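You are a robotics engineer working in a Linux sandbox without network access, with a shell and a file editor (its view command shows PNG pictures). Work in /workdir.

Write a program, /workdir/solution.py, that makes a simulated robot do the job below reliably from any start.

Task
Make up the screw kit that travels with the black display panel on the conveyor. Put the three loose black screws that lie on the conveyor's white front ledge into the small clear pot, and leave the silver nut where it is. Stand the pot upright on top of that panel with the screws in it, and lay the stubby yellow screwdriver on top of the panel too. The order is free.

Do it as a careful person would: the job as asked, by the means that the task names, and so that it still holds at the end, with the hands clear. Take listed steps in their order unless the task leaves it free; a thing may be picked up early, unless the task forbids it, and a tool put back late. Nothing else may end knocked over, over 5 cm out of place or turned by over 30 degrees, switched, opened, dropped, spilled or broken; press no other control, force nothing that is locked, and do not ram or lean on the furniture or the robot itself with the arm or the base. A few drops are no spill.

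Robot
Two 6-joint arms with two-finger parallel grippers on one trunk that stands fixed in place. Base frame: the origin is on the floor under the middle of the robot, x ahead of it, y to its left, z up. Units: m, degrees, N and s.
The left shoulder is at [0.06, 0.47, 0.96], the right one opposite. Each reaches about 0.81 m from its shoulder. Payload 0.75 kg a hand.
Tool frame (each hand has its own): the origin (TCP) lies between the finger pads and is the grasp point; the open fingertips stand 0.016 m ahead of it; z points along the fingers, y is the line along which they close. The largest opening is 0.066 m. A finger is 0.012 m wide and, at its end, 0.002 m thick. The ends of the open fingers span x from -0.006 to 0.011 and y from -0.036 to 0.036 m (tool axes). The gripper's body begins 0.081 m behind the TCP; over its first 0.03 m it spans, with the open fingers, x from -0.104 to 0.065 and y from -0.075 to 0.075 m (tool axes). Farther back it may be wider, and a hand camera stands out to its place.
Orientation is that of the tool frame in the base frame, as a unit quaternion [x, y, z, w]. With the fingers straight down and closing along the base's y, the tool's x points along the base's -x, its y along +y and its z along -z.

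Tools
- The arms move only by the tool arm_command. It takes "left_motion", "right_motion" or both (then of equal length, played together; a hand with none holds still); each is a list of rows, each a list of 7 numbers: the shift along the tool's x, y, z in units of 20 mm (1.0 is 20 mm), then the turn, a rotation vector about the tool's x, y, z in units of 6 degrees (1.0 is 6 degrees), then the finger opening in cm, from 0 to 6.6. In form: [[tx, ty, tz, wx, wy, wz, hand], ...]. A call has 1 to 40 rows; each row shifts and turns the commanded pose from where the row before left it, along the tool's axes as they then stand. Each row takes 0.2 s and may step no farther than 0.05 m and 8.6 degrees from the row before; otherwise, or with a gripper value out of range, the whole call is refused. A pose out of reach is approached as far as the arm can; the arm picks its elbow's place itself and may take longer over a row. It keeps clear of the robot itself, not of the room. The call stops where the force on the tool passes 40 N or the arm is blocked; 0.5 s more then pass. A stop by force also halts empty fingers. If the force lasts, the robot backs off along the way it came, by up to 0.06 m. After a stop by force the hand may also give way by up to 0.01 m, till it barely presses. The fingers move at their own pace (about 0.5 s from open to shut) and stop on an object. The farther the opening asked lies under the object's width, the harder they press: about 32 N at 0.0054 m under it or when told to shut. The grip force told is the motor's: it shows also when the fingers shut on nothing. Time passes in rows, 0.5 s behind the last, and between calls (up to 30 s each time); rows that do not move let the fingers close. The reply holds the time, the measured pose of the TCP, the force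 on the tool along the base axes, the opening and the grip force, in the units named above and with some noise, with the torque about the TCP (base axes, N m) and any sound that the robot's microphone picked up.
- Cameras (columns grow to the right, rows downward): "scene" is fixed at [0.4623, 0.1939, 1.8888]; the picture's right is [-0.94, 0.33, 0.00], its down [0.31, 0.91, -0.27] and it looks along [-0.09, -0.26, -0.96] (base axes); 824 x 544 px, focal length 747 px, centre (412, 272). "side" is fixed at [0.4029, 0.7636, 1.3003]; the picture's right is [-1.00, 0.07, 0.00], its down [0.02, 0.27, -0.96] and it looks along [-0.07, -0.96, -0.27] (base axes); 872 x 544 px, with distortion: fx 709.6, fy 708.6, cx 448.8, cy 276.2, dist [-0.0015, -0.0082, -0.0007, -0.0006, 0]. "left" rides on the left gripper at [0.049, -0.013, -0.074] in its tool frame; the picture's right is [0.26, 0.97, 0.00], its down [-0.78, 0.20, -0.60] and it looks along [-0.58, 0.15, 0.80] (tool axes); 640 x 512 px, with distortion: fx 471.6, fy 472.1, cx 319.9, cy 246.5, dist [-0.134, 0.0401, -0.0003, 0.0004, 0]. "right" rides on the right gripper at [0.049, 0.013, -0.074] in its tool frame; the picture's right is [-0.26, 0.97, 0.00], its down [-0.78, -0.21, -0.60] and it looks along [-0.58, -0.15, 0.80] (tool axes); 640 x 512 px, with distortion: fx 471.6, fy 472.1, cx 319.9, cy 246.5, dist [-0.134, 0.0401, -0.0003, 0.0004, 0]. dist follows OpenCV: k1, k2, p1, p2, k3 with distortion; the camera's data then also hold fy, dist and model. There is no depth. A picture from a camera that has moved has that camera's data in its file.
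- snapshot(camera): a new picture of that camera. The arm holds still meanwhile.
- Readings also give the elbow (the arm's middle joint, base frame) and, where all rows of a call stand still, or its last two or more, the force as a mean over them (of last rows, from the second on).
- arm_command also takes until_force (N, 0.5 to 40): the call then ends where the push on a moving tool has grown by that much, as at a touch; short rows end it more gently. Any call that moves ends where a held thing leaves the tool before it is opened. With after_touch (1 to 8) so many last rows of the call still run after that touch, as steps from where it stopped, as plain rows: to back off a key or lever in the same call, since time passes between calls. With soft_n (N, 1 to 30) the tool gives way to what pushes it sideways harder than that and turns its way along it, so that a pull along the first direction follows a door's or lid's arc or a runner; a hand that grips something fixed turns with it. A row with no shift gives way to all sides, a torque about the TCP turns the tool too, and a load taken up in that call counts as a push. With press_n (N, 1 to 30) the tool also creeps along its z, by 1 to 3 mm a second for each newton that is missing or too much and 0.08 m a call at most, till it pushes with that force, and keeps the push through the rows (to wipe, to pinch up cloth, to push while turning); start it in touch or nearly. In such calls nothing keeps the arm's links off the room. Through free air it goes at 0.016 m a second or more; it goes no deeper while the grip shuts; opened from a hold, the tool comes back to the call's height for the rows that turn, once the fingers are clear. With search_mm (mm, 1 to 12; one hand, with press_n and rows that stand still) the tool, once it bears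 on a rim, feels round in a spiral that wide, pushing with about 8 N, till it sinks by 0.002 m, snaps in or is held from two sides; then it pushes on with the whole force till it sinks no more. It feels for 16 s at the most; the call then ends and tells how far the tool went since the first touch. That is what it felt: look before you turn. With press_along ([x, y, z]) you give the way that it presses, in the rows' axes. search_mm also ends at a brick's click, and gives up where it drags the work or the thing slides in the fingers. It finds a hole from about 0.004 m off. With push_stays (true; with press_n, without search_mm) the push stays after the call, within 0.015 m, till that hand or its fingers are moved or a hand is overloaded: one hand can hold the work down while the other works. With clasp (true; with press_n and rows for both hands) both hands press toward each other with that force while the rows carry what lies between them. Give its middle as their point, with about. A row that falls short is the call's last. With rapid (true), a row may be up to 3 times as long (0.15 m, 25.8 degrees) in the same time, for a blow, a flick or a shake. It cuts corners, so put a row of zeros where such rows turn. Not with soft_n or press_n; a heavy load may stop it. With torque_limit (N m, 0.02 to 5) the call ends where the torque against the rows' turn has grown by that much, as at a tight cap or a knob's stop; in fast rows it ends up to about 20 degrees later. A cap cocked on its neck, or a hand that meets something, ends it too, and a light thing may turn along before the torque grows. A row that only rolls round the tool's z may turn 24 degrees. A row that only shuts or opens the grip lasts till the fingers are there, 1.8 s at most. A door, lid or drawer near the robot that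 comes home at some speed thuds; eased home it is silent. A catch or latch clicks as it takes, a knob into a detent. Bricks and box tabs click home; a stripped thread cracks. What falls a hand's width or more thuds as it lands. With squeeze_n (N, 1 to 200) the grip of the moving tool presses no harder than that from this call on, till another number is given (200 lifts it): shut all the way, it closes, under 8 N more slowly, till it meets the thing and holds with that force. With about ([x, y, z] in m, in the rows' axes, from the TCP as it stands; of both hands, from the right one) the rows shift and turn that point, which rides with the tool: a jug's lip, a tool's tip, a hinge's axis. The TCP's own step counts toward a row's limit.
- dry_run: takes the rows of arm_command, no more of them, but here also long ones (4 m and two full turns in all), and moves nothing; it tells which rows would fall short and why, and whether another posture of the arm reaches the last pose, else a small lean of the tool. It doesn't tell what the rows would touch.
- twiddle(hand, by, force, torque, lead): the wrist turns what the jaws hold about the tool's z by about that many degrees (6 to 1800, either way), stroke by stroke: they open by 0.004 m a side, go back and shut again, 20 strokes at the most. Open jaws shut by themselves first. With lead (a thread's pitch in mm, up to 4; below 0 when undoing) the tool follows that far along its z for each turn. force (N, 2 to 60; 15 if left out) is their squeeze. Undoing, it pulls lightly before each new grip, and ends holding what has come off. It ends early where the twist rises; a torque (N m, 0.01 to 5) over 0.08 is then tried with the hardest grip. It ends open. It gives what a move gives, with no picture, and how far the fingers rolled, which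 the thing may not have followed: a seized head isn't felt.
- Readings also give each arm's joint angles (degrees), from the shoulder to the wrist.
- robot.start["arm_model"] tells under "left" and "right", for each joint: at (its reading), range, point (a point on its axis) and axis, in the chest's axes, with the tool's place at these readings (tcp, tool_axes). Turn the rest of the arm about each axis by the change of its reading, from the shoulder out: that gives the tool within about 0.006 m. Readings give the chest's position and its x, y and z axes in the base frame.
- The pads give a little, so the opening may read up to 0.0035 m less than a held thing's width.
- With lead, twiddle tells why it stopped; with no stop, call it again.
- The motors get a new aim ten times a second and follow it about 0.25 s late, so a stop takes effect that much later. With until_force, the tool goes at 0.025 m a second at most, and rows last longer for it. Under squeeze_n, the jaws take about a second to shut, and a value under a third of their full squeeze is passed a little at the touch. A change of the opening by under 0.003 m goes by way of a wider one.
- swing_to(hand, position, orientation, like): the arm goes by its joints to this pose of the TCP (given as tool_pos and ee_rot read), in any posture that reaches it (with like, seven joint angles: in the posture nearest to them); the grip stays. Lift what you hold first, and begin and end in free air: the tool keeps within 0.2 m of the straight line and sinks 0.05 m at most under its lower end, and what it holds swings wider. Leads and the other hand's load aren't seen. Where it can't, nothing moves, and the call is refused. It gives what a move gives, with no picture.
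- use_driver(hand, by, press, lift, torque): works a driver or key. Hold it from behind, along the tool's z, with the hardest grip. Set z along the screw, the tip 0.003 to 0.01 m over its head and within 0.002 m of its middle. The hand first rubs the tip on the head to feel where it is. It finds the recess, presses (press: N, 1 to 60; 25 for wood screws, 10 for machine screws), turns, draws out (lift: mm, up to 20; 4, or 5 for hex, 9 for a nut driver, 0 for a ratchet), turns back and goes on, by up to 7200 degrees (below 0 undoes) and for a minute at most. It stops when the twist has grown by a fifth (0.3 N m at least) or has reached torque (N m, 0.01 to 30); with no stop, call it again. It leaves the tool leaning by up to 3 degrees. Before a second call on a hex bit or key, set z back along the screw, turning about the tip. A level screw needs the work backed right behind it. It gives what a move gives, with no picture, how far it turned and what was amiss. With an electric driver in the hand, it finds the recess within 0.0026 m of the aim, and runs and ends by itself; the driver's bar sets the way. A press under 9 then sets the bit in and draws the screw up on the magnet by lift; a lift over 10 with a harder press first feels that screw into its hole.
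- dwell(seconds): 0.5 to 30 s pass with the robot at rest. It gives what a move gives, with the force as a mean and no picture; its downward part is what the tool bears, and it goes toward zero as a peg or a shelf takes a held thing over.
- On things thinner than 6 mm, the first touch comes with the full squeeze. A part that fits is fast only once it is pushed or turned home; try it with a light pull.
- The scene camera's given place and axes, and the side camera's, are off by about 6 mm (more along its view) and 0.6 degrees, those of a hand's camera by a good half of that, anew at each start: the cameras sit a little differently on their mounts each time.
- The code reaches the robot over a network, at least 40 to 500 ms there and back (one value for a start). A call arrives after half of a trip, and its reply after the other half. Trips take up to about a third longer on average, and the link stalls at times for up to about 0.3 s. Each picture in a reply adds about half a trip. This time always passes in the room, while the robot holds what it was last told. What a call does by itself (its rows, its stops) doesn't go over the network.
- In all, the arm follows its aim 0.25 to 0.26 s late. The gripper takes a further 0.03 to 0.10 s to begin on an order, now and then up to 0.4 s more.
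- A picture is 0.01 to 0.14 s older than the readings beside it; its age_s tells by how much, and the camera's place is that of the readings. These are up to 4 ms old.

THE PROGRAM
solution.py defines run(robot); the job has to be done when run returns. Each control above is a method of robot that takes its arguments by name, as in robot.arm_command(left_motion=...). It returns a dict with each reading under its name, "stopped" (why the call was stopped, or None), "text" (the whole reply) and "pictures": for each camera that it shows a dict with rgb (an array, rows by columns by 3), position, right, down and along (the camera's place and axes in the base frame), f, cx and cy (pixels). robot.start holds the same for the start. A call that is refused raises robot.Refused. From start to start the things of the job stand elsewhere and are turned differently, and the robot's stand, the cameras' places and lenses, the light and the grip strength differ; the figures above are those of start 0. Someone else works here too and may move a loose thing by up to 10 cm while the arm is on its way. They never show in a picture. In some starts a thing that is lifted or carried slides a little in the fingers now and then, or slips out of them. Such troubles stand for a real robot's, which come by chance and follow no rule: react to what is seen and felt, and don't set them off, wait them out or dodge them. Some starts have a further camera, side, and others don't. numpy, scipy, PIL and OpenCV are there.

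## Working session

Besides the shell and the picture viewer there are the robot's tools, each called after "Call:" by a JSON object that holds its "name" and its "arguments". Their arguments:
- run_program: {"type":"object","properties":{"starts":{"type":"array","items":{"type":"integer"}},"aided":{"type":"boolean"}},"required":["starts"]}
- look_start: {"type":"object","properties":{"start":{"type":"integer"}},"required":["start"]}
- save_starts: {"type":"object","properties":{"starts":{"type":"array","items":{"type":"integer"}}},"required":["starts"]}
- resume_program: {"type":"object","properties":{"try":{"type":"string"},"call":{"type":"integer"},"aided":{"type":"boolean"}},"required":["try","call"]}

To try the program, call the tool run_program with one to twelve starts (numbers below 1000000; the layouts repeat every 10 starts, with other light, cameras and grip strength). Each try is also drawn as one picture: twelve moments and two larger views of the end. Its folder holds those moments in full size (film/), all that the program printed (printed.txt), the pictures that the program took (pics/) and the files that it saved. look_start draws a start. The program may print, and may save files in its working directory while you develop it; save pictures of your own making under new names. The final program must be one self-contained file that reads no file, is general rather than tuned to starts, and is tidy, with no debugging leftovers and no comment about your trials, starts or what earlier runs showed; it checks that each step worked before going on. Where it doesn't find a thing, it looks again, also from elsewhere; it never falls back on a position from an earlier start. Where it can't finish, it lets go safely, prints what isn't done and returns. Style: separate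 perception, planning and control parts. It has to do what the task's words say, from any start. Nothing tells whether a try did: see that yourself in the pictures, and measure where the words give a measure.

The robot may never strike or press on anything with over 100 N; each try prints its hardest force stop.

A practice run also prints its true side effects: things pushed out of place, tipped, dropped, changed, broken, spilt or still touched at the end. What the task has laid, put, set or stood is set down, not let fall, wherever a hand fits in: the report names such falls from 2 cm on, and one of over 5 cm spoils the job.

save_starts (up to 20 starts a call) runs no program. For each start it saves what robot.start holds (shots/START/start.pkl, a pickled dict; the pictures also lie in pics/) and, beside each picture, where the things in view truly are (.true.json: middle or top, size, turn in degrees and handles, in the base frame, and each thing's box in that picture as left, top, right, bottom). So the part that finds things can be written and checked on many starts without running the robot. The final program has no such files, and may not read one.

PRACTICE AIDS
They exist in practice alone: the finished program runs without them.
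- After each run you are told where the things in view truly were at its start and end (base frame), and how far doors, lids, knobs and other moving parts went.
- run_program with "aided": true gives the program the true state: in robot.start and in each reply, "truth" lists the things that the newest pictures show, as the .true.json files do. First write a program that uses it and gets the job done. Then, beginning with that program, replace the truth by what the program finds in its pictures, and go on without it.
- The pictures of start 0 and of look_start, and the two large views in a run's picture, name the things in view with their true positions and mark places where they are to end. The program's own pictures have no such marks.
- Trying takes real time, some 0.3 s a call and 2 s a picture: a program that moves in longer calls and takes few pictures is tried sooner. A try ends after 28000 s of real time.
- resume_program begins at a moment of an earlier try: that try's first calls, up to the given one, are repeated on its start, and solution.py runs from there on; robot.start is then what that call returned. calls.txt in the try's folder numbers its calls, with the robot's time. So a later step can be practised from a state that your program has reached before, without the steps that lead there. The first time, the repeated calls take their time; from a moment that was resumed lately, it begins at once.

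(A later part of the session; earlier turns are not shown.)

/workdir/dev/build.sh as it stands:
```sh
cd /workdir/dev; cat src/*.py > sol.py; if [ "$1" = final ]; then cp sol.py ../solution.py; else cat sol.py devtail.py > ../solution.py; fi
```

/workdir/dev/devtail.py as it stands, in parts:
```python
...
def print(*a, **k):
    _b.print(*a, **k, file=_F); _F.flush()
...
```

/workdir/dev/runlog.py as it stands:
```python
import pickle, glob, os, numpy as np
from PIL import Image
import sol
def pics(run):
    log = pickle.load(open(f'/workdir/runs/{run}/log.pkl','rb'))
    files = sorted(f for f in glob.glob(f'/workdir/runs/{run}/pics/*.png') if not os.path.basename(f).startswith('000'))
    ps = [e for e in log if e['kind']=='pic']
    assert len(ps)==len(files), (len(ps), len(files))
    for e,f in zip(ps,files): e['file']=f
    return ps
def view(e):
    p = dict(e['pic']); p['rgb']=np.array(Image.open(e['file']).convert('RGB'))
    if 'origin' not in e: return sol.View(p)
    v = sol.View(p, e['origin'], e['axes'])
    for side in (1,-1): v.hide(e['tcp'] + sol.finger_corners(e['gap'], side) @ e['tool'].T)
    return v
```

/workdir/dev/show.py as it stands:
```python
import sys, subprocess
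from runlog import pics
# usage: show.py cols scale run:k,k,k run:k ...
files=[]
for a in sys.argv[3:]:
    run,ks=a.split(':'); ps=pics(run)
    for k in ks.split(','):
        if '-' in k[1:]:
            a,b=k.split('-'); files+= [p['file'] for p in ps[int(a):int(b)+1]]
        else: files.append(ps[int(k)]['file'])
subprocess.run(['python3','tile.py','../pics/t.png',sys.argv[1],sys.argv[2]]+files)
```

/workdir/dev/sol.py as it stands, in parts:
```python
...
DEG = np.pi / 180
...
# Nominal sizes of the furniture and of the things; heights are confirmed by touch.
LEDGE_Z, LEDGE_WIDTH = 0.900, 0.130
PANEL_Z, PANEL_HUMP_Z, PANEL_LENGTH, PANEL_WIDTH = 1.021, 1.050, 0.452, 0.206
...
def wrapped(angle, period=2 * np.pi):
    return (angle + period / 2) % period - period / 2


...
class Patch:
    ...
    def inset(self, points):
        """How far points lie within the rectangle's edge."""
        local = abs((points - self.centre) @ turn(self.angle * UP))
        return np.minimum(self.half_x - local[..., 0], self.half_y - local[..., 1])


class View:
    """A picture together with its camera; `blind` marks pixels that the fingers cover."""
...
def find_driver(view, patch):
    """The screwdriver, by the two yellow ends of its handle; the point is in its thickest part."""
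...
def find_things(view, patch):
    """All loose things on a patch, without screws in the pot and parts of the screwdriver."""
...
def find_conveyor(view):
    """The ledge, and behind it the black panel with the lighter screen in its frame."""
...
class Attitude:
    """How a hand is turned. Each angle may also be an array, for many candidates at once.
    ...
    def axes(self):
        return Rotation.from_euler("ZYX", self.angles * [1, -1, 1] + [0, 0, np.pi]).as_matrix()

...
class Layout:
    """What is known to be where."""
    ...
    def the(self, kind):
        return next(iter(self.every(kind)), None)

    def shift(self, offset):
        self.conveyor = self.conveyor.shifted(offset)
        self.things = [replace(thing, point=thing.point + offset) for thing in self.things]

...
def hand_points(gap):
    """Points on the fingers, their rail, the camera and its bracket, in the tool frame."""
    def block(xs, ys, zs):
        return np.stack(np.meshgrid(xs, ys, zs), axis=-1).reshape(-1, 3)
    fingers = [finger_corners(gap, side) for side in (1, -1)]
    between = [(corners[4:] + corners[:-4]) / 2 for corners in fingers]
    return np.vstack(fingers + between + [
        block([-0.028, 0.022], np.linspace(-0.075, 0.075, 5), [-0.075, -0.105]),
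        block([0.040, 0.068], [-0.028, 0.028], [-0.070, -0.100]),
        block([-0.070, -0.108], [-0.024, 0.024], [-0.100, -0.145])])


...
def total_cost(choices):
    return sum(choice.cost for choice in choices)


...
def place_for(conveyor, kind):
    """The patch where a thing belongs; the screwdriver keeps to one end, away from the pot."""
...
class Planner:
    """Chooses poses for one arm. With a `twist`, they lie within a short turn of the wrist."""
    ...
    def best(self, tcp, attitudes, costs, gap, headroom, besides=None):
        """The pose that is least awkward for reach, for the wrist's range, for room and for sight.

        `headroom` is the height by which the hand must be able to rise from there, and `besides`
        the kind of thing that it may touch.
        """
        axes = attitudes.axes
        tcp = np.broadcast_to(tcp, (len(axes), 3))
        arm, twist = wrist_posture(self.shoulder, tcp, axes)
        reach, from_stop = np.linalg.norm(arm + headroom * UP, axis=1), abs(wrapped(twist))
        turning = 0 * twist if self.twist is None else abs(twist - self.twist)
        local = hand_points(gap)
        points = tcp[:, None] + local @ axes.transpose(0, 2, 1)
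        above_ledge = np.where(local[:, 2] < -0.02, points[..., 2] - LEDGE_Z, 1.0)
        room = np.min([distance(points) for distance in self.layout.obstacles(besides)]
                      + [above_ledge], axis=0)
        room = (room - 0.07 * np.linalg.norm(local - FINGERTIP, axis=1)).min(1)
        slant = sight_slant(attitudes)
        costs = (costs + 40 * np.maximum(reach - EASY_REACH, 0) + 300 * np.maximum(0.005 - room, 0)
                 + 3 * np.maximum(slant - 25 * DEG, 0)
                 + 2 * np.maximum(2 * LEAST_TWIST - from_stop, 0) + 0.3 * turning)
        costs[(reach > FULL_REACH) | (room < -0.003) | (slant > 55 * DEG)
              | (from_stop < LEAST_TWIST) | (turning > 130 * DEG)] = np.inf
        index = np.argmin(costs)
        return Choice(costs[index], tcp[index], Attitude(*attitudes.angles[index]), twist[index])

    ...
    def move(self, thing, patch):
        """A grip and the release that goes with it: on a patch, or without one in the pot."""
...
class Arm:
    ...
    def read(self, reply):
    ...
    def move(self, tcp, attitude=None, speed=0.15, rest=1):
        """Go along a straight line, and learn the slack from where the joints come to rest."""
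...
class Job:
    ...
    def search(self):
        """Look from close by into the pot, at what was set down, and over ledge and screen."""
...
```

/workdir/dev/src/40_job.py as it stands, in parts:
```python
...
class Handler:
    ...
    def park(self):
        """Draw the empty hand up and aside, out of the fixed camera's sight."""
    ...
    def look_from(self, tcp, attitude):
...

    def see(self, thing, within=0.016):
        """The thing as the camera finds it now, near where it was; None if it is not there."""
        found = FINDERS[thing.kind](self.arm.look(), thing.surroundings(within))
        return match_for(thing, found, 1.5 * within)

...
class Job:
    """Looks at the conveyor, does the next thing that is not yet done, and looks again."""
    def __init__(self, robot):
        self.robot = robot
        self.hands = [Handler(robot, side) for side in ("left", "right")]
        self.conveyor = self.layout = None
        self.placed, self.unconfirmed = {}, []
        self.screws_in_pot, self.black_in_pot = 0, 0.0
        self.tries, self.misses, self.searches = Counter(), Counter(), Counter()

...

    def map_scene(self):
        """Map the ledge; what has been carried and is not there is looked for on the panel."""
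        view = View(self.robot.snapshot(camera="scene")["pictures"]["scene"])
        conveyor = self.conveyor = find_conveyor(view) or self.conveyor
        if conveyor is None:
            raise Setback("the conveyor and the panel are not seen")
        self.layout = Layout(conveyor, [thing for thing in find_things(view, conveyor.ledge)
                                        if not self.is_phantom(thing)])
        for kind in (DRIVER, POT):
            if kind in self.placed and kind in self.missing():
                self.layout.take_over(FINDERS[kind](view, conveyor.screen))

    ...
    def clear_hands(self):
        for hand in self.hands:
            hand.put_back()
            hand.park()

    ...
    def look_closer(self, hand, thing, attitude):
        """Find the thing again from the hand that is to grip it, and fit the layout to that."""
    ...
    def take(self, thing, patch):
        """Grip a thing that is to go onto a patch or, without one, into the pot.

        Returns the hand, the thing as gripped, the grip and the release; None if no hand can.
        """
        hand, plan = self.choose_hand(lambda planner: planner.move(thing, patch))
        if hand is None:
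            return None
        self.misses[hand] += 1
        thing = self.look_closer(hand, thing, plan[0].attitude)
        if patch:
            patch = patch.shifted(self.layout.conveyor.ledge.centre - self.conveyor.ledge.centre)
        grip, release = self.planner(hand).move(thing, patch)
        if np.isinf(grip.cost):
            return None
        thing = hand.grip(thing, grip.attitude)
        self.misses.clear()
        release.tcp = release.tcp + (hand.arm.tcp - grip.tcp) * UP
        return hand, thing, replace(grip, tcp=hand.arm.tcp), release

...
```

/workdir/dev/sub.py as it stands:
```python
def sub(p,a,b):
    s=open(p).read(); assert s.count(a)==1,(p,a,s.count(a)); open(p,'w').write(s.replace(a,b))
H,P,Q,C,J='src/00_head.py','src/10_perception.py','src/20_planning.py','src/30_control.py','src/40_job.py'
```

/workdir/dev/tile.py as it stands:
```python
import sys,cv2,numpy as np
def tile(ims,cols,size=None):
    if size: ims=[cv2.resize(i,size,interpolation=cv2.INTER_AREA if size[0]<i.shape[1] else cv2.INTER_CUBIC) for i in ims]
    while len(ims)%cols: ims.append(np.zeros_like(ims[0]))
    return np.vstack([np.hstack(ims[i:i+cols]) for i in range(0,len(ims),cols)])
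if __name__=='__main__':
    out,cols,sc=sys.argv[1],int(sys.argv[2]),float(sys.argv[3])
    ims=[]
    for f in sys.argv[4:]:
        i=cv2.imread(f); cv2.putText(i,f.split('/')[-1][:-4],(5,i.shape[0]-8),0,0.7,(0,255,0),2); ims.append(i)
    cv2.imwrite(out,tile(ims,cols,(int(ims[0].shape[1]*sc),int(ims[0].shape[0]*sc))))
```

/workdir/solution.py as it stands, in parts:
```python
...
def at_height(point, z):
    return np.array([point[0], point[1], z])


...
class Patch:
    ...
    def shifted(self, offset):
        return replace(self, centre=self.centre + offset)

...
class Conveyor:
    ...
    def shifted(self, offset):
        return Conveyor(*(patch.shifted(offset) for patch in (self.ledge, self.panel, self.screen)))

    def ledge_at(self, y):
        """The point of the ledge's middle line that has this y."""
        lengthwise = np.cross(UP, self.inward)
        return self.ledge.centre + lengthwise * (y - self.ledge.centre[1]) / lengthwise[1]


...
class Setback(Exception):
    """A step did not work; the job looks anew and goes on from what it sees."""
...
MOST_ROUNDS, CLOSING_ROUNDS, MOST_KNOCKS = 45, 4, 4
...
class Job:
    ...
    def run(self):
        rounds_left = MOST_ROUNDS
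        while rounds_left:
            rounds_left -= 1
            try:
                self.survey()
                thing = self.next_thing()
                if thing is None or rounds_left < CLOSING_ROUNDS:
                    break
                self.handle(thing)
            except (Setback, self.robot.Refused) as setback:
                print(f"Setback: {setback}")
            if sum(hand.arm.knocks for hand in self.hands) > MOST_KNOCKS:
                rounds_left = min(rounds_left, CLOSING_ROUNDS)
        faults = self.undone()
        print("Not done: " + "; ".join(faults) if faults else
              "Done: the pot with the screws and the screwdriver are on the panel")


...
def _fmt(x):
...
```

```bash
cd /workdir/dev; grep -n -B14 -A8 "Setback" ../runs/028_start179/trace.txt | cut -c1-210; echo ------; grep -n -B10 -A14 "Setback" ../runs/028_start180/trace.txt | cut -c1-250
```

```text
177-> map_scene () -> None (screwdriver[0.505  0.1403 1.0375]@172/f1.0210, pot[ 0.307  -0.0839  0.93  ]@0/f0.9000)
178-> choose_hand (.) -> (left, ([1.06 att[274.  36.   0.] [ 0.3069 -0.082   0.9205]], [1.36 att[289.  36.   0.] [0.4914 0.0559 1.0415]])) 
179-~  l t=242.5 to [0.26   0.4701 1.1   ] by [ 6.7 -0.4 -3. ] err [ 2.1 -0.9  4. ] F [2.1 1.5 7.8] gap 0.0659
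180-~  l t=246.7 to [ 0.3057 -0.0657  0.9865] by [  43.6 -534.9 -117.5] err [ 3.2 -0.4 -1.3] F [-8.2 16.8 -1.4] gap 0.0659
181-#  pic 34 left
182-> look_closer (left, pot[ 0.307  -0.0839  0.93  ]@0/f0.9000, att[274.  36.   0.]) -> pot[ 0.3042 -0.0991  0.93  ]@0/f0.9000 (pot[ 0.3042 -0.0991  0.93  ]@0/f0.9000, screwdriver[0.5022 0.1251 1.0375]@172/f1.
183-~  l t=250.8 to [ 0.3041 -0.0983  0.9552] by [ -3.5 -32.4 -29.7] err [-0.1 -0.3  1.2] F [-8.6 16.9  0.3] gap 0.054
184-#  pic 35 left
185-> see (left) -> pot[ 0.3075 -0.0939  0.93  ]@0/f0.9000 
186-~  l t=253.1 to [ 0.3074 -0.0931  0.9552] by [ 4.7  4.9 -0.8] err [-6.5 -1.  -8.5] F [-2.9  3.2 -0.3] gap 0.054
187-~  l t=254.3 to [ 0.3074 -0.0931  0.9552] by [6.5 1.  8.5] err [-0.5 -0.5  0.1] F [-8.4 14.2 -3.9] gap 0.054
188-#  pic 36 left
189-> see (left) -> pot[ 0.3054 -0.0936  0.93  ]@0/f0.9000 
190-~  l t=257.0 to [ 0.3054 -0.0927  0.9192] by [ -0.2   0.4 -35.4] err [1.5 0.  4.3] F [ 5.9 -3.3 13.6] gap 0.0543
191:Setback: the left hand has come down on something
192-~  l t=258.6 to [ 0.3069 -0.0927  0.9652] by [ 0.   0.  41.7] err [ -2.5  -0.5 -19.5] F [ 0.4  1.  -8.3] gap 0.054
193-~  l t=260.8 to [ 0.278  -0.0324  1.1   ] by [-26.4  60.8 154.3] err [-1.4  0.3  4.3] F [-0.2 -1.3 -8.9] gap 0.054
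194-~  l t=264.2 to [0.26   0.4701 1.1   ] by [-16.6 502.2  -4.3] err [-1.4 -1.3  5.8] F [11.7 -1.5  5.9] gap 0.0659
195-#  pic 37 scene
196-> map_scene () -> None (screwdriver[0.505  0.1403 1.0375]@172/f1.0210, pot[ 0.3053 -0.0829  0.93  ]@0/f0.9000)
197-> choose_hand (.) -> (left, ([1.06 att[274.  36.   0.] [ 0.3052 -0.0809  0.9205]], [1.36 att[289.  36.   0.] [0.4914 0.0559 1.0415]])) 
198-~  l t=279.4 to [ 0.3041 -0.0646  0.9865] by [  45.6 -533.3 -119.1] err [ 2.2  0.4 -3.7] F [-9.8 16.5 -2.1] gap 0.0659
199-#  pic 38 left
------
231-~    touch_down tcp [0.5515 0.0722 1.0405] F [-0.6  1.  -5.9] gap 0.0353
232-~    set_fingers tcp [0.5511 0.0725 1.0406] F [ 11.9 -12.6   3.3] gap 0.0412
233-~    set_fingers tcp [0.5512 0.0728 1.0407] F [ 4.4 -4.8 -0.8] gap 0.0543
234-~  l t=391.7 to [0.5267 0.085  1.1099] by [-24.5  12.2  69.2] err [ 1.5 -1.3  0.1] F [ 0.8  0.  -8.6] gap 0.0543
235-~  l t=396.5 to [0.2602 0.4701 1.1   ] by [-268.   386.4  -10. ] err [-3.2  1.3  8.7] F [ 9.7 -1.2  6. ] gap 0.0661
236-#  pic 37 scene
237-> map_scene () -> None (screwdriver[0.5604 0.1333 1.0375]@167/f1.0210, pot[0.336  0.4445 0.93  ]@0/f0.9000)
238-> choose_hand (.) -> (left, ([1.44 att[ 5. 42.  0.] [0.3352 0.4444 0.9192]], [2.25 att[335.  42.   0.] [0.5432 0.0444 1.0402]])) 
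239-~  l t=408.6 to [0.3117 0.4425 0.9852] by [  54.9  -28.8 -123.5] err [-1.4  0.   0.4] F [ 6.6 -2.6  5.3] gap 0.0661
240-#  pic 38 left
241:Setback: the pot is not seen where it was
242-~  l t=413.1 to [0.2907 0.4444 1.1   ] by [-19.9   2.2 113.6] err [-0.9 -1.9 -1.7] F [ 3.8 -2.3 -7.3] gap 0.0661
243-~  l t=417.1 to [0.2602 0.4701 1.1   ] by [-29.6  27.6   1.7] err [1.2 4.1 0. ] F [ -8.3  -1.8 -10.7] gap 0.0661
244-#  pic 39 scene
245-> map_scene () -> None (pot[0.5511 0.0514 1.051 ]@0/f1.0210, screwdriver[0.5604 0.1331 1.0375]@167/f1.0210)
246-Done: the pot with the screws and the screwdriver are on the panel
```

```bash
cd /workdir/dev; sed -n 200,215p ../runs/028_start179/trace.txt | cut -c1-170; python3 show.py 3 0.75 028_start179:36,39 028_start180:37
```

```text
> look_closer (left, pot[ 0.3053 -0.0829  0.93  ]@0/f0.9000, att[274.  36.   0.]) -> pot[ 0.3031 -0.0974  0.93  ]@0/f0.9000 (pot[ 0.3031 -0.0974  0.93  ]@0/f0.9000, screw
~  l t=283.5 to [ 0.303  -0.0966  0.9552] by [ -2.2 -32.7 -27. ] err [-0.8 -1.3  0.8] F [-5.9 13.1  1.5] gap 0.054
#  pic 39 left
> see (left) -> pot[ 0.3064 -0.0929  0.93  ]@0/f0.9000 
~  l t=285.8 to [ 0.3063 -0.092   0.9552] by [ 4.8  5.5 -0.1] err [ 2.6  1.8 -7.6] F [ 4.6 -9.2  1.3] gap 0.054
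~  l t=287.0 to [ 0.3063 -0.092   0.9552] by [-2.6 -1.8  7.6] err [ 0.4  1.1 -4.4] F [-2.3  5.2 -7.1] gap 0.054
~  l t=288.2 to [ 0.3063 -0.092   0.9552] by [-0.4 -1.1  4.4] err [-0.3  0.1 -1.5] F [-2.7  5.  -7.5] gap 0.054
#  pic 40 left
> see (left) -> pot[ 0.3057 -0.0935  0.93  ]@0/f0.9000 
~  l t=291.2 to [ 0.3056 -0.0927  0.9192] by [  0.8  -1.2 -34.1] err [0.5 1.  4.3] F [ 1.2 -0.9 10. ] gap 0.0543
~    set_fingers tcp [ 0.3063 -0.0933  0.9235] F [ 0.7 -1.9  6.6] gap 0.0316
> grip (pot[ 0.3031 -0.0974  0.93  ]@0/f0.9000, att[273.  42.   0.]) -> pot[ 0.3057 -0.0935  0.93  ]@0/f0.9000 
> take (pot[ 0.3053 -0.0829  0.93  ]@0/f0.9000, patch[0.512 0.074 1.021]) -> (left, pot[ 0.3057 -0.0935  0.93  ]@0/f0.9000, [1.50 att[273.  42.   0.] [ 0.3063 -0.0933  0.
~  l t=294.3 to [ 0.3063 -0.0933  0.9715] by [ 0.  0. 48.] err [-1.1  1.1 -7.1] F [-0.8 -0.6 -8.9] gap 0.0316
~  l t=296.5 to [0.3118 0.0403 0.9715] by [  6.6 132.5   7.1] err [-0.6 -0.7  2.1] F [ 11.1 -14.3  -1.6] gap 0.0316
~  l t=298.5 to [0.3118 0.0403 1.0805] by [  0.6   0.7 106.9] err [ 1.2 -0.7  6.5] F [ 0.2 -1.1 -9.3] gap 0.0316
```

View /workdir/pics/t.png

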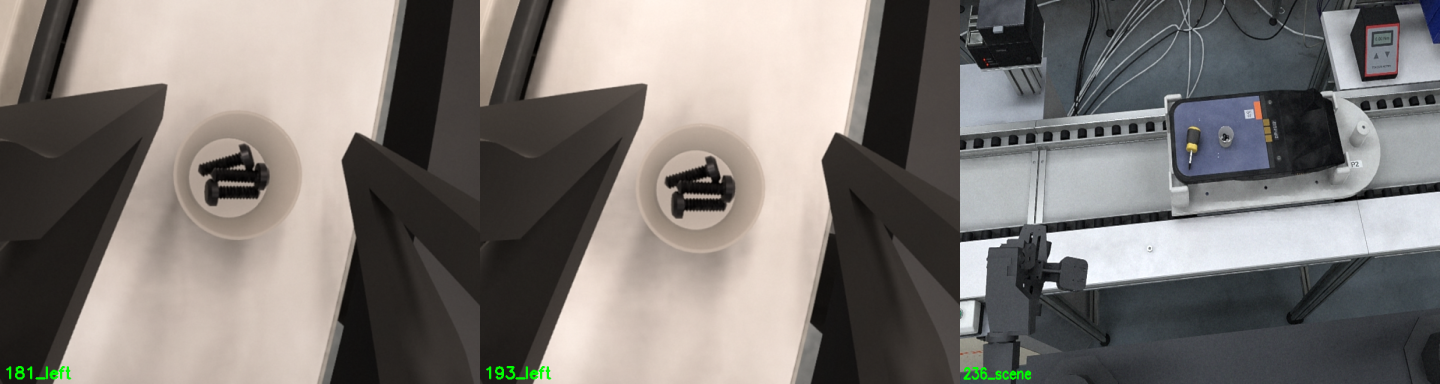

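```bash
cd /workdir/dev; cat > h9.py <<'E'
import glob,re,numpy as np
from sol import *
rows=[]
for f in sorted(glob.glob('/workdir/runs/0[12]*/trace.txt')):
    L=open(f).read().split('\n')
    for i,l in enumerate(L):
        if l.startswith('> grip (pot') or l.startswith('> grip (screwdriver'):
            try:
                att=np.array(re.search(r'att\[(.*?)\]',l).group(1).split(),float)
                m=L[i-2]; to=np.array(re.search(r'to \[(.*?)\]',m).group(1).split(),float); err=np.array(re.search(r'err \[(.*?)\]',m).group(1).split(),float); F=np.array(re.search(r'F \[(.*?)\]',m).group(1).split(),float)
            except Exception as e: continue
            if att[1]>=36:
                A=Attitude(*att*DEG); rear=to+err/1e3+A.axes@[-0.108,0,-0.1]
                n=int(f.split('start')[1].split('/')[0]); front=0.30 if n%10 in (0,5,6) else 0.25
                rows.append((round((rear[0]-front)*1e3),round((rear[2]-0.9)*1e3),f.split('/')[3],l[8:11],att.tolist(),err[2],F[2]))
rows.sort(key=lambda r:r[1])
for r in rows:
    if r[0]>-15: print(*r)
print(len(rows), np.percentile([r[-1] for r in rows if r[0]<=-15],[50,95,100]))
E
python3 h9.py | head -50
```

```text
18 16 013_start100 pot [291.0, 42.0, 0.0] 0.4 5.8
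15 16 013_start116 pot [296.0, 42.0, 0.0] -0.9 2.8
-2 18 010_start36 pot [59.0, 42.0, 0.0] 0.7 4.4
-3 21 011_start45 scr [-59.0, 42.0, 12.0] 2.1 4.9
53 21 013_start116 pot [279.0, 42.0, 0.0] 1.5 6.1
66 22 023_start150 pot [268.0, 42.0, 0.0] 1.2 9.0
40 26 011_start50 pot [278.0, 42.0, 0.0] 2.9 6.3
51 26 019_start299 pot [274.0, 42.0, 0.0] 4.6 10.9
48 26 028_start179 pot [273.0, 42.0, 0.0] 4.3 10.0
-3 33 011_start46 pot [59.0, 36.0, 0.0] -1.0 6.9
39 38 013_start107 pot [275.0, 36.0, 0.0] 2.1 6.1
28 38 022_start145 pot [284.0, 36.0, 0.0] -0.1 -6.9
27 38 028_start185 pot [284.0, 36.0, 0.0] 0.2 6.8
28 39 019_start275 pot [284.0, 36.0, 0.0] 1.1 6.0
27 40 026_start165 pot [284.0, 36.0, 0.0] 2.5 7.6
36 41 011_start57 pot [274.0, 36.0, 0.0] 1.1 5.4
87 [ 6.1  8.9 13.3]
```

```bash
cd /workdir/dev; cp sol.py sol_old.py; python3 - <<'E'
from sub import *
sub(Q,"[-0.024, 0.024], [-0.100, -0.145])","[-0.024, 0.024], [-0.088, -0.145])")
sub(Q,'''        above_ledge = np.where(local[:, 2] < -0.02, points[..., 2] - LEDGE_Z, 1.0)
''','''        ground = np.where(self.layout.conveyor.ledge.inset(points) > -0.01, LEDGE_Z, STAND_Z)
        above_ground = np.where(local[:, 2] < -0.02, points[..., 2] - ground, 1.0)
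''')
sub(Q,"+ [above_ledge], axis=0)","+ [above_ground], axis=0)")
sub(H,"LEDGE_Z, LEDGE_WIDTH = 0.900, 0.130","STAND_Z, LEDGE_Z, LEDGE_WIDTH = 0.893, 0.900, 0.130")
E
sh build.sh; cat > p9.py <<'E'
import sys,importlib,numpy as np,collections
import runlog
m=importlib.import_module(sys.argv[1])
from PIL import Image
rng=np.random.default_rng(0)
for n in range(179,189):
    ps=[p for p in runlog.pics(f'028_start{n}') if p['cam']=='scene']
    def V(e):
        p=dict(e['pic']); p['rgb']=np.array(Image.open(e['file']).convert('RGB')); return m.View(p)
    v=V(ps[0]); c=m.find_conveyor(v); th=m.find_things(v,c.ledge); d2=m.find_driver(V(ps[-1]),c.screen)
    out={'d':[], 'p':[]}
    for off in ([0,0],[.015,-.02],[-.01,-.02],[.015,.02]):
        for k in 'dp':
            L=m.Layout(c,th if k=='d' else d2+[t for t in th if t.kind==m.POT]); L.shift(np.array(off+[0.]))
            t=L.the(m.DRIVER if k=='d' else m.POT)
            plans=[(m.Planner(np.array([0.06,y,0.96]),L).move(t,m.place_for(L.conveyor,t.kind)),s) for y,s in ((.47,'L'),(-.47,'R'))]
            p,s=min(plans,key=lambda p:m.total_cost(p[0]))
            out[k].append('inf' if np.isinf(m.total_cost(p)) else f'{s}{m.wrapped(p[0].attitude.yaw)/m.DEG:.0f}/{p[0].attitude.pitch/m.DEG:.0f}:{m.total_cost(p):.1f}')
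    print(n%10,*out['d'],'|',*out['p'])
E
(python3 p9.py sol_old > o1.txt & python3 p9.py sol > o2.txt; wait); cat o1.txt; echo; cat o2.txt
```

```text
9 L55/30:4.0 L55/36:4.4 L55/30:4.0 L55/30:4.0 | L-86/36:2.4 L-46/42:2.9 L-88/42:2.5 L-84/36:2.3
0 L28/42:4.8 L28/42:5.2 L28/42:4.8 L28/42:4.9 | L-43/42:3.8 L-42/42:5.0 L-44/42:4.0 L-41/42:3.7
1 L9/12:2.5 L9/18:2.9 L9/18:2.6 L9/18:2.6 | L-43/36:2.1 L-43/42:2.7 L-45/36:2.2 L-41/36:2.0
2 L37/18:2.7 L37/24:3.1 L37/18:2.7 L37/18:2.7 | L-31/24:1.3 L-41/30:1.5 L-33/24:1.3 L-29/24:1.3
3 L24/24:3.2 L24/30:3.6 L24/24:3.3 L24/24:3.2 | L-46/30:1.5 L-45/36:2.1 L-47/30:1.8 L-43/30:1.5
4 L-36/24:2.9 L-36/30:3.3 L-36/24:3.0 L-36/24:3.1 | L-43/30:1.7 L-43/36:2.3 L-45/30:1.9 L-41/30:1.6
5 L33/30:3.8 L33/36:4.3 L33/30:3.8 L33/30:3.8 | L-76/36:2.3 L-46/42:2.7 L-78/36:2.5 L-74/36:2.4
6 L-44/42:4.4 L-44/42:5.4 L-44/42:4.5 L-44/42:5.2 | L-41/42:4.5 R-56/42:5.2 R56/36:4.5 L-69/42:4.1
7 L42/12:2.7 L42/18:3.1 L42/18:2.8 L42/12:2.7 | L-35/24:1.1 L-44/30:1.5 L-37/24:1.1 L-33/24:1.1
8 L25/6:2.1 L25/12:2.3 L25/6:2.1 L25/6:2.1 | L-34/24:1.2 L-44/30:1.6 L-36/24:1.2 L-42/24:1.1

9 L55/30:4.0 L55/36:4.4 L55/30:4.0 L55/30:4.0 | L-86/36:2.4 L-46/42:2.9 L-48/42:2.5 L-84/36:2.3
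0 L28/42:4.8 L28/42:5.2 L28/42:4.8 L28/42:4.9 | L-43/42:3.8 L-42/42:5.0 L-44/42:4.0 L-41/42:3.7
1 L9/12:2.5 L9/18:2.9 L9/18:2.6 L9/18:2.6 | L-43/36:2.1 L-43/42:2.7 L-45/36:2.2 L-41/36:2.0
2 L37/18:2.7 L37/24:3.1 L37/18:2.7 L37/18:2.7 | L-31/24:1.3 L-41/30:1.5 L-33/24:1.3 L-29/24:1.3
3 L24/24:3.2 L24/30:3.6 L24/24:3.3 L24/24:3.2 | L-46/30:1.5 L-45/36:2.1 L-47/30:1.8 L-43/30:1.5
4 L-36/24:2.9 L-36/30:3.3 L-36/24:3.0 L-36/24:3.1 | L-43/30:1.7 L-43/36:2.3 L-45/30:1.9 L-41/30:1.6
5 L33/30:3.8 L33/36:4.3 L33/30:3.8 L33/30:3.8 | L-76/36:2.3 L-46/42:2.7 L-78/36:2.5 L-74/36:2.4
6 L-44/42:4.4 L-44/42:5.4 L-44/42:4.5 L-39/42:4.7 | L-41/42:4.5 R-36/42:5.0 R56/36:4.5 L-39/42:4.1
7 L42/12:2.7 L42/18:3.1 L42/18:2.8 L42/12:2.7 | L-35/24:1.1 L-44/30:1.5 L-37/24:1.1 L-33/24:1.1
8 L25/6:2.1 L25/12:2.3 L25/6:2.1 L25/6:2.1 | L-34/24:1.2 L-44/30:1.6 L-36/24:1.2 L-42/24:1.1
```

```bash
cd /workdir/dev; cp -r src src_bak8; python3 - <<'E'
from sub import *
sub(J,'''    def see(self, thing, within=0.016):
''','''    def overlook(self):
        """A view from high above of all that lies ahead of the robot."""
        outward = np.sign(self.shoulder[1])
        view = self.look_from(self.shoulder + [0.26, -0.36 * outward, 0.33],
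                              Attitude(-15 * DEG * outward, 50 * DEG))
        self.park()
        return view

    def see(self, thing, within=0.016):
''')
sub(J,'''    def map_scene(self):
        """Map the ledge; what has been carried and is not there is looked for on the panel."""
        view = View(self.robot.snapshot(camera="scene")["pictures"]["scene"])
        conveyor = self.conveyor = find_conveyor(view) or self.conveyor
        if conveyor is None:
            raise Setback("the conveyor and the panel are not seen")
''','''    def overview(self):
        """A view that shows the conveyor, from the fixed camera or else from a raised hand."""
        view = View(self.robot.snapshot(camera="scene")["pictures"]["scene"])
        conveyor = self.conveyor_in_scene = find_conveyor(view) or self.conveyor_in_scene
        for hand in self.hands:
            if conveyor is None:
                view = hand.overlook()
                conveyor = find_conveyor(view)
        if conveyor is None:
            raise Setback("the conveyor and the panel are not seen")
        return view, conveyor

    def map_scene(self):
        """Map the ledge; what has been carried and is not there is looked for on the panel."""
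        view, conveyor = self.overview()
''')
sub(J,"self.conveyor = self.layout = None","self.conveyor_in_scene = self.layout = None")
sub(J,'''        thing = self.look_closer(hand, thing, plan[0].attitude)
        if patch:
            patch = patch.shifted(self.layout.conveyor.ledge.centre - self.conveyor.ledge.centre)
''','''        mapped, thing = thing, self.look_closer(hand, thing, plan[0].attitude)
        patch = patch and patch.shifted(at_height(thing.point - mapped.point, 0))
''')
E
grep -n "self.conveyor\b" src/40_job.py; sh build.sh; cat >> ../solution.py <<'E'
def _run(robot):
    job = Job(robot); job.clear_hands()
    for v in [job.overview()[0]] + [h.overlook() for h in job.hands]:
        c = find_conveyor(v)
        _b.print(c and (_fmt([c.ledge_at(0), c.ledge.angle/DEG, c.panel, c.screen]), _fmt(find_things(v, c.ledge))))
E
```

```text
(no output)
```

Call:
{"name": "run_program", "arguments": {"starts": [180,182,179], "aided": true}}

```text
start 180: the program ran to its end; ended at 50 s after 15 calls; force stops 0; side effects: none; picture: runs/029_start180/film.png
truly, at the start (base frame, m): black screw middle [0.373, -0.178, 0.903], turned -90.0 degrees; small pot middle [0.349, -0.094, 0.915], turned -158.0 degrees; black screw middle [0.373, -0.042, 0.903], turned -90.0 degrees; black screw middle [0.353, 0.032, 0.903], turned -90.0 degrees; display panel middle [0.562, -0.031, 1.011], turned -90.0 degrees; stubby screwdriver middle [0.357, 0.163, 0.916], turned -148.0 degrees; front panel screw middle [0.492, -0.076, 1.022], turned to 1440.0 degrees (shut 0.0, open 1440.0); conveyor roller middle [0.441, -0.2, 0.881], turned to 0.0 degrees (shut 0.0, open 360.0); conveyor roller middle [0.441, -0.149, 0.881], turned to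 0.0 degrees (shut 0.0, open 360.0); conveyor roller middle [0.441, 0.46, 0.881], turned to 0.0 degrees (shut 0.0, open 360.0); conveyor roller middle [0.441, 0.511, 0.881], turned to 0.0 degrees (shut 0.0, open 360.0); conveyor roller middle [0.441, -0.251, 0.881], turned to 0.0 degrees (shut 0.0, open 360.0); conveyor roller middle [0.441, 0.41, 0.881], turned to 0.0 degrees (shut 0.0, open 360.0); conveyor roller middle [0.441, -0.098, 0.881], turned to 0.0 degrees (shut 0.0, open 360.0); conveyor roller middle [0.441, 0.562, 0.881], turned to 0.0 degrees (shut 0.0, open 360.0); conveyor roller middle [0.441, 0.359, 0.881], turned to 0.0 degrees (shut 0.0, open 360.0)
truly, at the end (base frame, m): black screw middle [0.373, -0.178, 0.903], turned -90.0 degrees; small pot middle [0.349, -0.094, 0.915], turned -158.0 degrees; black screw middle [0.373, -0.042, 0.903], turned -90.0 degrees; black screw middle [0.353, 0.032, 0.903], turned -90.0 degrees; display panel middle [0.562, -0.031, 1.011], turned -90.0 degrees; stubby screwdriver middle [0.357, 0.163, 0.916], turned -148.0 degrees; conveyor roller middle [0.441, 0.46, 0.881], turned to 0.0 degrees (shut 0.0, open 360.0); conveyor roller middle [0.441, 0.511, 0.881], turned to 0.0 degrees (shut 0.0, open 360.0); conveyor roller middle [0.441, -0.454, 0.881], turned to 0.0 degrees (shut 0.0, open 360.0); conveyor roller middle [0.441, -0.505, 0.881], turned to 0.0 degrees (shut 0.0, open 360.0); conveyor roller middle [0.441, 0.41, 0.881], turned to 0.0 degrees (shut 0.0, open 360.0); conveyor roller middle [0.441, -0.403, 0.881], turned to 0.0 degrees (shut 0.0, open 360.0); conveyor roller middle [0.441, -0.556, 0.881], turned to -0.0 degrees (shut 0.0, open 360.0); steel nut middle [0.363, 0.27, 0.903], turned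 -90.0 degrees; conveyor roller middle [0.441, 0.359, 0.881], turned to 0.0 degrees (shut 0.0, open 360.0); conveyor roller middle [0.441, -0.352, 0.881], turned to 0.0 degrees (shut 0.0, open 360.0)
truly, parts that move: front panel screw turns from 0 (shut) to 1440 (open) degrees: 1440 at the start, 1440 to 1440 on the way, 1440 at the end; conveyor roller turns from 0 (shut) to 360 (open) degrees: 0 at the start, 0 to 0 on the way, 0 at the end; conveyor roller turns from 0 (shut) to 360 (open) degrees: 0 at the start, 0 to 0 on the way, 0 at the end; conveyor roller turns from 0 (shut) to 360 (open) degrees: 0 at the start, 0 to 0 on the way, 0 at the end; conveyor roller turns from 0 (shut) to 360 (open) degrees: 0 at the start, 0 to 0 on the way, 0 at the end; conveyor roller turns from 0 (shut) to 360 (open) degrees: 0 at the start, 0 to 0 on the way, 0 at the end; conveyor roller turns from 0 (shut) to 360 (open) degrees: 0 at the start, 0 to 0 on the way, 0 at the end; conveyor roller turns from 0 (shut) to 360 (open) degrees: 0 at the start, 0 to 0 on the way, 0 at the end
('([0.368 0.    0.9  ], 0.0000, patch[ 0.566 -0.034  1.021], patch[0.566 0.064 1.021])', '(screwdriver[0.3841 0.1751 0.9165]@-152/f0.9000, pot[ 0.3519 -0.097   0.93  ]@0/f0.9000, screw[0.3566 0.0297 0.9035]@167/f0.9000, screw[ 0.3748 -0.1812  0.9035]@15/f0.9000, screw[ 0.3746 -0.0446  0.9035]@-12/f0.9000)')
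('([0.332 0.    0.9  ], -1.0000, patch[ 0.5257 -0.0185  1.021 ], patch[0.5274 0.0794 1.021 ])', '(screwdriver[0.3515 0.1992 0.9165]@-151/f0.9000, pot[ 0.3166 -0.0603  0.93  ]@0/f0.9000, screw[0.3218 0.0599 0.9035]@166/f0.9000, screw[ 0.3379 -0.0106  0.9035]@-10/f0.9000)')
('([0.37 0.   0.9 ], -2.5000, patch[ 0.561  -0.0259  1.021 ], patch[0.5653 0.072  1.021 ])', '(pot[ 0.3494 -0.0844  0.93  ]@0/f0.9000, screw[0.3605 0.0431 0.9035]@168/f0.9000, screw[ 0.3701 -0.1685  0.9035]@12/f0.9000, screw[ 0.3761 -0.0324  0.9035]@-16/f0.9000)')

start 182: the program ran to its end; ended at 43 s after 15 calls; force stops 0; side effects: none; picture: runs/029_start182/film.png
truly, at the start (base frame, m): black screw middle [0.323, -0.078, 0.903], turned -90.0 degrees; small pot middle [0.332, -0.027, 0.915], turned -175.0 degrees; black screw middle [0.323, 0.058, 0.903], turned -90.0 degrees; black screw middle [0.303, 0.132, 0.903], turned -90.0 degrees; display panel middle [0.512, 0.069, 1.011], turned -90.0 degrees; stubby screwdriver middle [0.306, 0.263, 0.916], turned -148.0 degrees; front panel screw middle [0.442, 0.024, 1.022], turned to 1440.0 degrees (shut 0.0, open 1440.0); conveyor roller middle [0.391, -0.456, 0.881], turned to -0.0 degrees (shut 0.0, open 360.0); conveyor roller middle [0.391, -0.506, 0.881], turned to -0.0 degrees (shut 0.0, open 360.0); conveyor roller middle [0.391, -0.405, 0.881], turned to 0.0 degrees (shut 0.0, open 360.0); conveyor roller middle [0.391, -0.557, 0.881], turned to -0.0 degrees (shut 0.0, open 360.0); conveyor roller middle [0.391, 0.205, 0.881], turned to 0.0 degrees (shut 0.0, open 360.0); conveyor roller middle [0.391, 0.154, 0.881], turned to 0.0 degrees (shut 0.0, open 360.0); conveyor roller middle [0.391, 0.256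, 0.881], turned to 0.0 degrees (shut 0.0, open 360.0); conveyor roller middle [0.391, -0.354, 0.881], turned to 0.0 degrees (shut 0.0, open 360.0); steel nut middle [0.313, 0.37, 0.903], turned -90.0 degrees
truly, at the end (base frame, m): black screw middle [0.323, -0.078, 0.903], turned -90.0 degrees; small pot middle [0.332, -0.027, 0.915], turned -175.0 degrees; black screw middle [0.323, 0.058, 0.903], turned -90.0 degrees; black screw middle [0.303, 0.132, 0.903], turned -90.0 degrees; display panel middle [0.512, 0.069, 1.011], turned -90.0 degrees; stubby screwdriver middle [0.306, 0.263, 0.916], turned -148.0 degrees; steel nut middle [0.313, 0.37, 0.903], turned -90.0 degrees; conveyor roller middle [0.391, 0.459, 0.881], turned to 0.0 degrees (shut 0.0, open 360.0); conveyor roller middle [0.391, -0.456, 0.881], turned to -0.0 degrees (shut 0.0, open 360.0); conveyor roller middle [0.391, 0.51, 0.881], turned to 0.0 degrees (shut 0.0, open 360.0); conveyor roller middle [0.391, -0.506, 0.881], turned to -0.0 degrees (shut 0.0, open 360.0); conveyor roller middle [0.391, 0.408, 0.881], turned to 0.0 degrees (shut 0.0, open 360.0); conveyor roller middle [0.391, -0.405, 0.881], turned to 0.0 degrees (shut 0.0, open 360.0); conveyor roller middle [0.391, 0.56, 0.881], turned to 0.0 degrees (shut 0.0, open 360.0); conveyor roller middle [0.391, 0.357, 0.881], turned to 0.0 degrees (shut 0.0, open 360.0); conveyor roller middle [0.391, -0.354, 0.881], turned to 0.0 degrees (shut 0.0, open 360.0)
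truly, parts that move: front panel screw turns from 0 (shut) to 1440 (open) degrees: 1440 at the start, 1440 to 1440 on the way, 1440 at the end; conveyor roller turns from 0 (shut) to 360 (open) degrees: -0 at the start, -0 to -0 on the way, -0 at the end; conveyor roller turns from 0 (shut) to 360 (open) degrees: -0 at the start, -0 to -0 on the way, -0 at the end; conveyor roller turns from 0 (shut) to 360 (open) degrees: 0 at the start, 0 to 0 on the way, 0 at the end; conveyor roller turns from 0 (shut) to 360 (open) degrees: -0 at the start, -0 to -0 on the way, -0 at the end; conveyor roller turns from 0 (shut) to 360 (open) degrees: 0 at the start, 0 to 0 on the way, 0 at the end; conveyor roller turns from 0 (shut) to 360 (open) degrees: 0 at the start, 0 to 0 on the way, 0 at the end; conveyor roller turns from 0 (shut) to 360 (open) degrees: 0 at the start, 0 to 0 on the way, 0 at the end
('([0.308 0.    0.9  ], 0.5000, patch[0.5053 0.0811 1.021 ], patch[0.5044 0.1791 1.021 ])', '(screwdriver[0.32   0.2911 0.9165]@-143/f0.9000, pot[ 0.3264 -0.0158  0.93  ]@0/f0.9000, screw[0.2965 0.1444 0.9035]@170/f0.9000, screw[ 0.3165 -0.0656  0.9035]@13/f0.9000, screw[0.3156 0.0702 0.9035]@-14/f0.9000)')
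('([0.326 0.    0.9  ], 0.0000, patch[0.516 0.064 1.021], patch[0.516 0.162 1.021])', '(pot[ 0.3405 -0.03    0.93  ]@0/f0.9000, screw[0.314  0.128  0.9035]@167/f0.9000, screw[ 0.3314 -0.0798  0.9035]@14/f0.9000, screw[0.3321 0.0545 0.9035]@-13/f0.9000)')
('([0.292 0.    0.9  ], 1.5000, patch[0.4877 0.0908 1.021 ], patch[0.4851 0.1888 1.021 ])', '(pot[ 0.3092 -0.0069  0.93  ]@0/f0.9000, screw[ 0.3005 -0.0571  0.9035]@14/f0.9000, screw[0.2968 0.0804 0.9035]@-15/f0.9000)')

start 179: the program ran to its end; ended at 42 s after 15 calls; force stops 0; side effects: none; picture: runs/029_start179/film.png
truly, at the start (base frame, m): black screw middle [0.323, -0.178, 0.903], turned -90.0 degrees; small pot middle [0.306, -0.095, 0.915], turned 26.0 degrees; black screw middle [0.323, -0.042, 0.903], turned -90.0 degrees; black screw middle [0.303, 0.032, 0.903], turned -90.0 degrees; display panel middle [0.512, -0.031, 1.011], turned -90.0 degrees; stubby screwdriver middle [0.283, 0.133, 0.916], turned -126.0 degrees; front panel screw middle [0.442, -0.076, 1.022], turned to 1440.0 degrees (shut 0.0, open 1440.0); conveyor roller middle [0.391, 0.46, 0.881], turned to 0.0 degrees (shut 0.0, open 360.0); conveyor roller middle [0.391, 0.511, 0.881], turned to 0.0 degrees (shut 0.0, open 360.0); conveyor roller middle [0.391, -0.2, 0.881], turned to 0.0 degrees (shut 0.0, open 360.0); conveyor roller middle [0.391, -0.149, 0.881], turned to 0.0 degrees (shut 0.0, open 360.0); conveyor roller middle [0.391, 0.41, 0.881], turned to 0.0 degrees (shut 0.0, open 360.0); conveyor roller middle [0.391, -0.251, 0.881], turned to 0.0 degrees (shut 0.0, open 360.0); conveyor roller middle [0.391, -0.098, 0.881], turned to 0.0 degrees (shut 0.0, open 360.0); conveyor roller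 middle [0.391, 0.562, 0.881], turned to 0.0 degrees (shut 0.0, open 360.0); conveyor roller middle [0.391, 0.359, 0.881], turned to 0.0 degrees (shut 0.0, open 360.0)
truly, at the end (base frame, m): black screw middle [0.323, -0.178, 0.903], turned -90.0 degrees; small pot middle [0.306, -0.095, 0.915], turned 26.0 degrees; black screw middle [0.323, -0.042, 0.903], turned -90.0 degrees; black screw middle [0.303, 0.032, 0.903], turned -90.0 degrees; display panel middle [0.512, -0.031, 1.011], turned -90.0 degrees; stubby screwdriver middle [0.283, 0.133, 0.916], turned -126.0 degrees; conveyor roller middle [0.391, -0.454, 0.881], turned to 0.0 degrees (shut 0.0, open 360.0); conveyor roller middle [0.391, 0.46, 0.881], turned to 0.0 degrees (shut 0.0, open 360.0); conveyor roller middle [0.391, -0.505, 0.881], turned to 0.0 degrees (shut 0.0, open 360.0); conveyor roller middle [0.391, 0.511, 0.881], turned to 0.0 degrees (shut 0.0, open 360.0); conveyor roller middle [0.391, -0.403, 0.881], turned to 0.0 degrees (shut 0.0, open 360.0); conveyor roller middle [0.391, 0.41, 0.881], turned to 0.0 degrees (shut 0.0, open 360.0); conveyor roller middle [0.391, -0.556, 0.881], turned to -0.0 degrees (shut 0.0, open 360.0); conveyor roller middle [0.391, 0.562, 0.881], turned to 0.0 degrees (shut 0.0, open 360.0); conveyor roller middle [0.391, -0.352, 0.881], turned to 0.0 degrees (shut 0.0, open 360.0); conveyor roller middle [0.391, 0.359, 0.881], turned to 0.0 degrees (shut 0.0, open 360.0)
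truly, parts that move: front panel screw turns from 0 (shut) to 1440 (open) degrees: 1440 at the start, 1440 to 1440 on the way, 1440 at the end; conveyor roller turns from 0 (shut) to 360 (open) degrees: 0 at the start, 0 to 0 on the way, 0 at the end; conveyor roller turns from 0 (shut) to 360 (open) degrees: 0 at the start, 0 to 0 on the way, 0 at the end; conveyor roller turns from 0 (shut) to 360 (open) degrees: 0 at the start, 0 to 0 on the way, 0 at the end; conveyor roller turns from 0 (shut) to 360 (open) degrees: 0 at the start, 0 to 0 on the way, 0 at the end; conveyor roller turns from 0 (shut) to 360 (open) degrees: 0 at the start, 0 to 0 on the way, 0 at the end; conveyor roller turns from 0 (shut) to 360 (open) degrees: 0 at the start, 0 to 0 on the way, 0 at the end; conveyor roller turns from 0 (shut) to 360 (open) degrees: 0 at the start, 0 to 0 on the way, 0 at the end
('([0.314 0.    0.9  ], 0.0000, patch[ 0.512 -0.024  1.021], patch[0.512 0.074 1.021])', '(screwdriver[0.2974 0.1618 0.9165]@-125/f0.9000, pot[ 0.3064 -0.0851  0.93  ]@0/f0.9000, screw[0.3044 0.0411 0.9035]@165/f0.9000, screw[ 0.3217 -0.1679  0.9035]@15/f0.9000, screw[ 0.3221 -0.0327  0.9035]@-11/f0.9000)')
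('([0.2959 0.     0.9   ], -2.5000, patch[ 0.4918 -0.0529  1.021 ], patch[0.4961 0.045  1.021 ])', '(screwdriver[0.2856 0.14   0.9165]@-129/f0.9000, pot[ 0.2829 -0.1127  0.93  ]@0/f0.9000, screw[0.2855 0.017  0.9035]@163/f0.9000, screw[ 0.3009 -0.0588  0.9035]@-13/f0.9000)')
('([0.3219 0.     0.9   ], -3.0000, patch[ 0.5157 -0.0472  1.021 ], patch[0.5208 0.0507 1.021 ])', '(pot[ 0.3083 -0.0925  0.93  ]@0/f0.9000, screw[0.3115 0.0335 0.9035]@166/f0.9000, screw[ 0.3264 -0.0408  0.9035]@-17/f0.9000, screw[ 0.3203 -0.1742  0.9035]@11/f0.9000)')
```

```bash
cd /workdir/dev; python3 - <<'E'
from sub import *
sub(J,'''            if sum(hand.arm.knocks for hand in self.hands) > MOST_KNOCKS:
''','''            lost = self.layout is None and MOST_ROUNDS - rounds_left > 2
            if lost or sum(hand.arm.knocks for hand in self.hands) > MOST_KNOCKS:
''')
E
sh build.sh; cat >> ../solution.py <<'E'
_fc = find_conveyor
def find_conveyor(view):
    return None if view.origin[2] > 1.5 else _fc(view)
E
```

```text
(no output)
```

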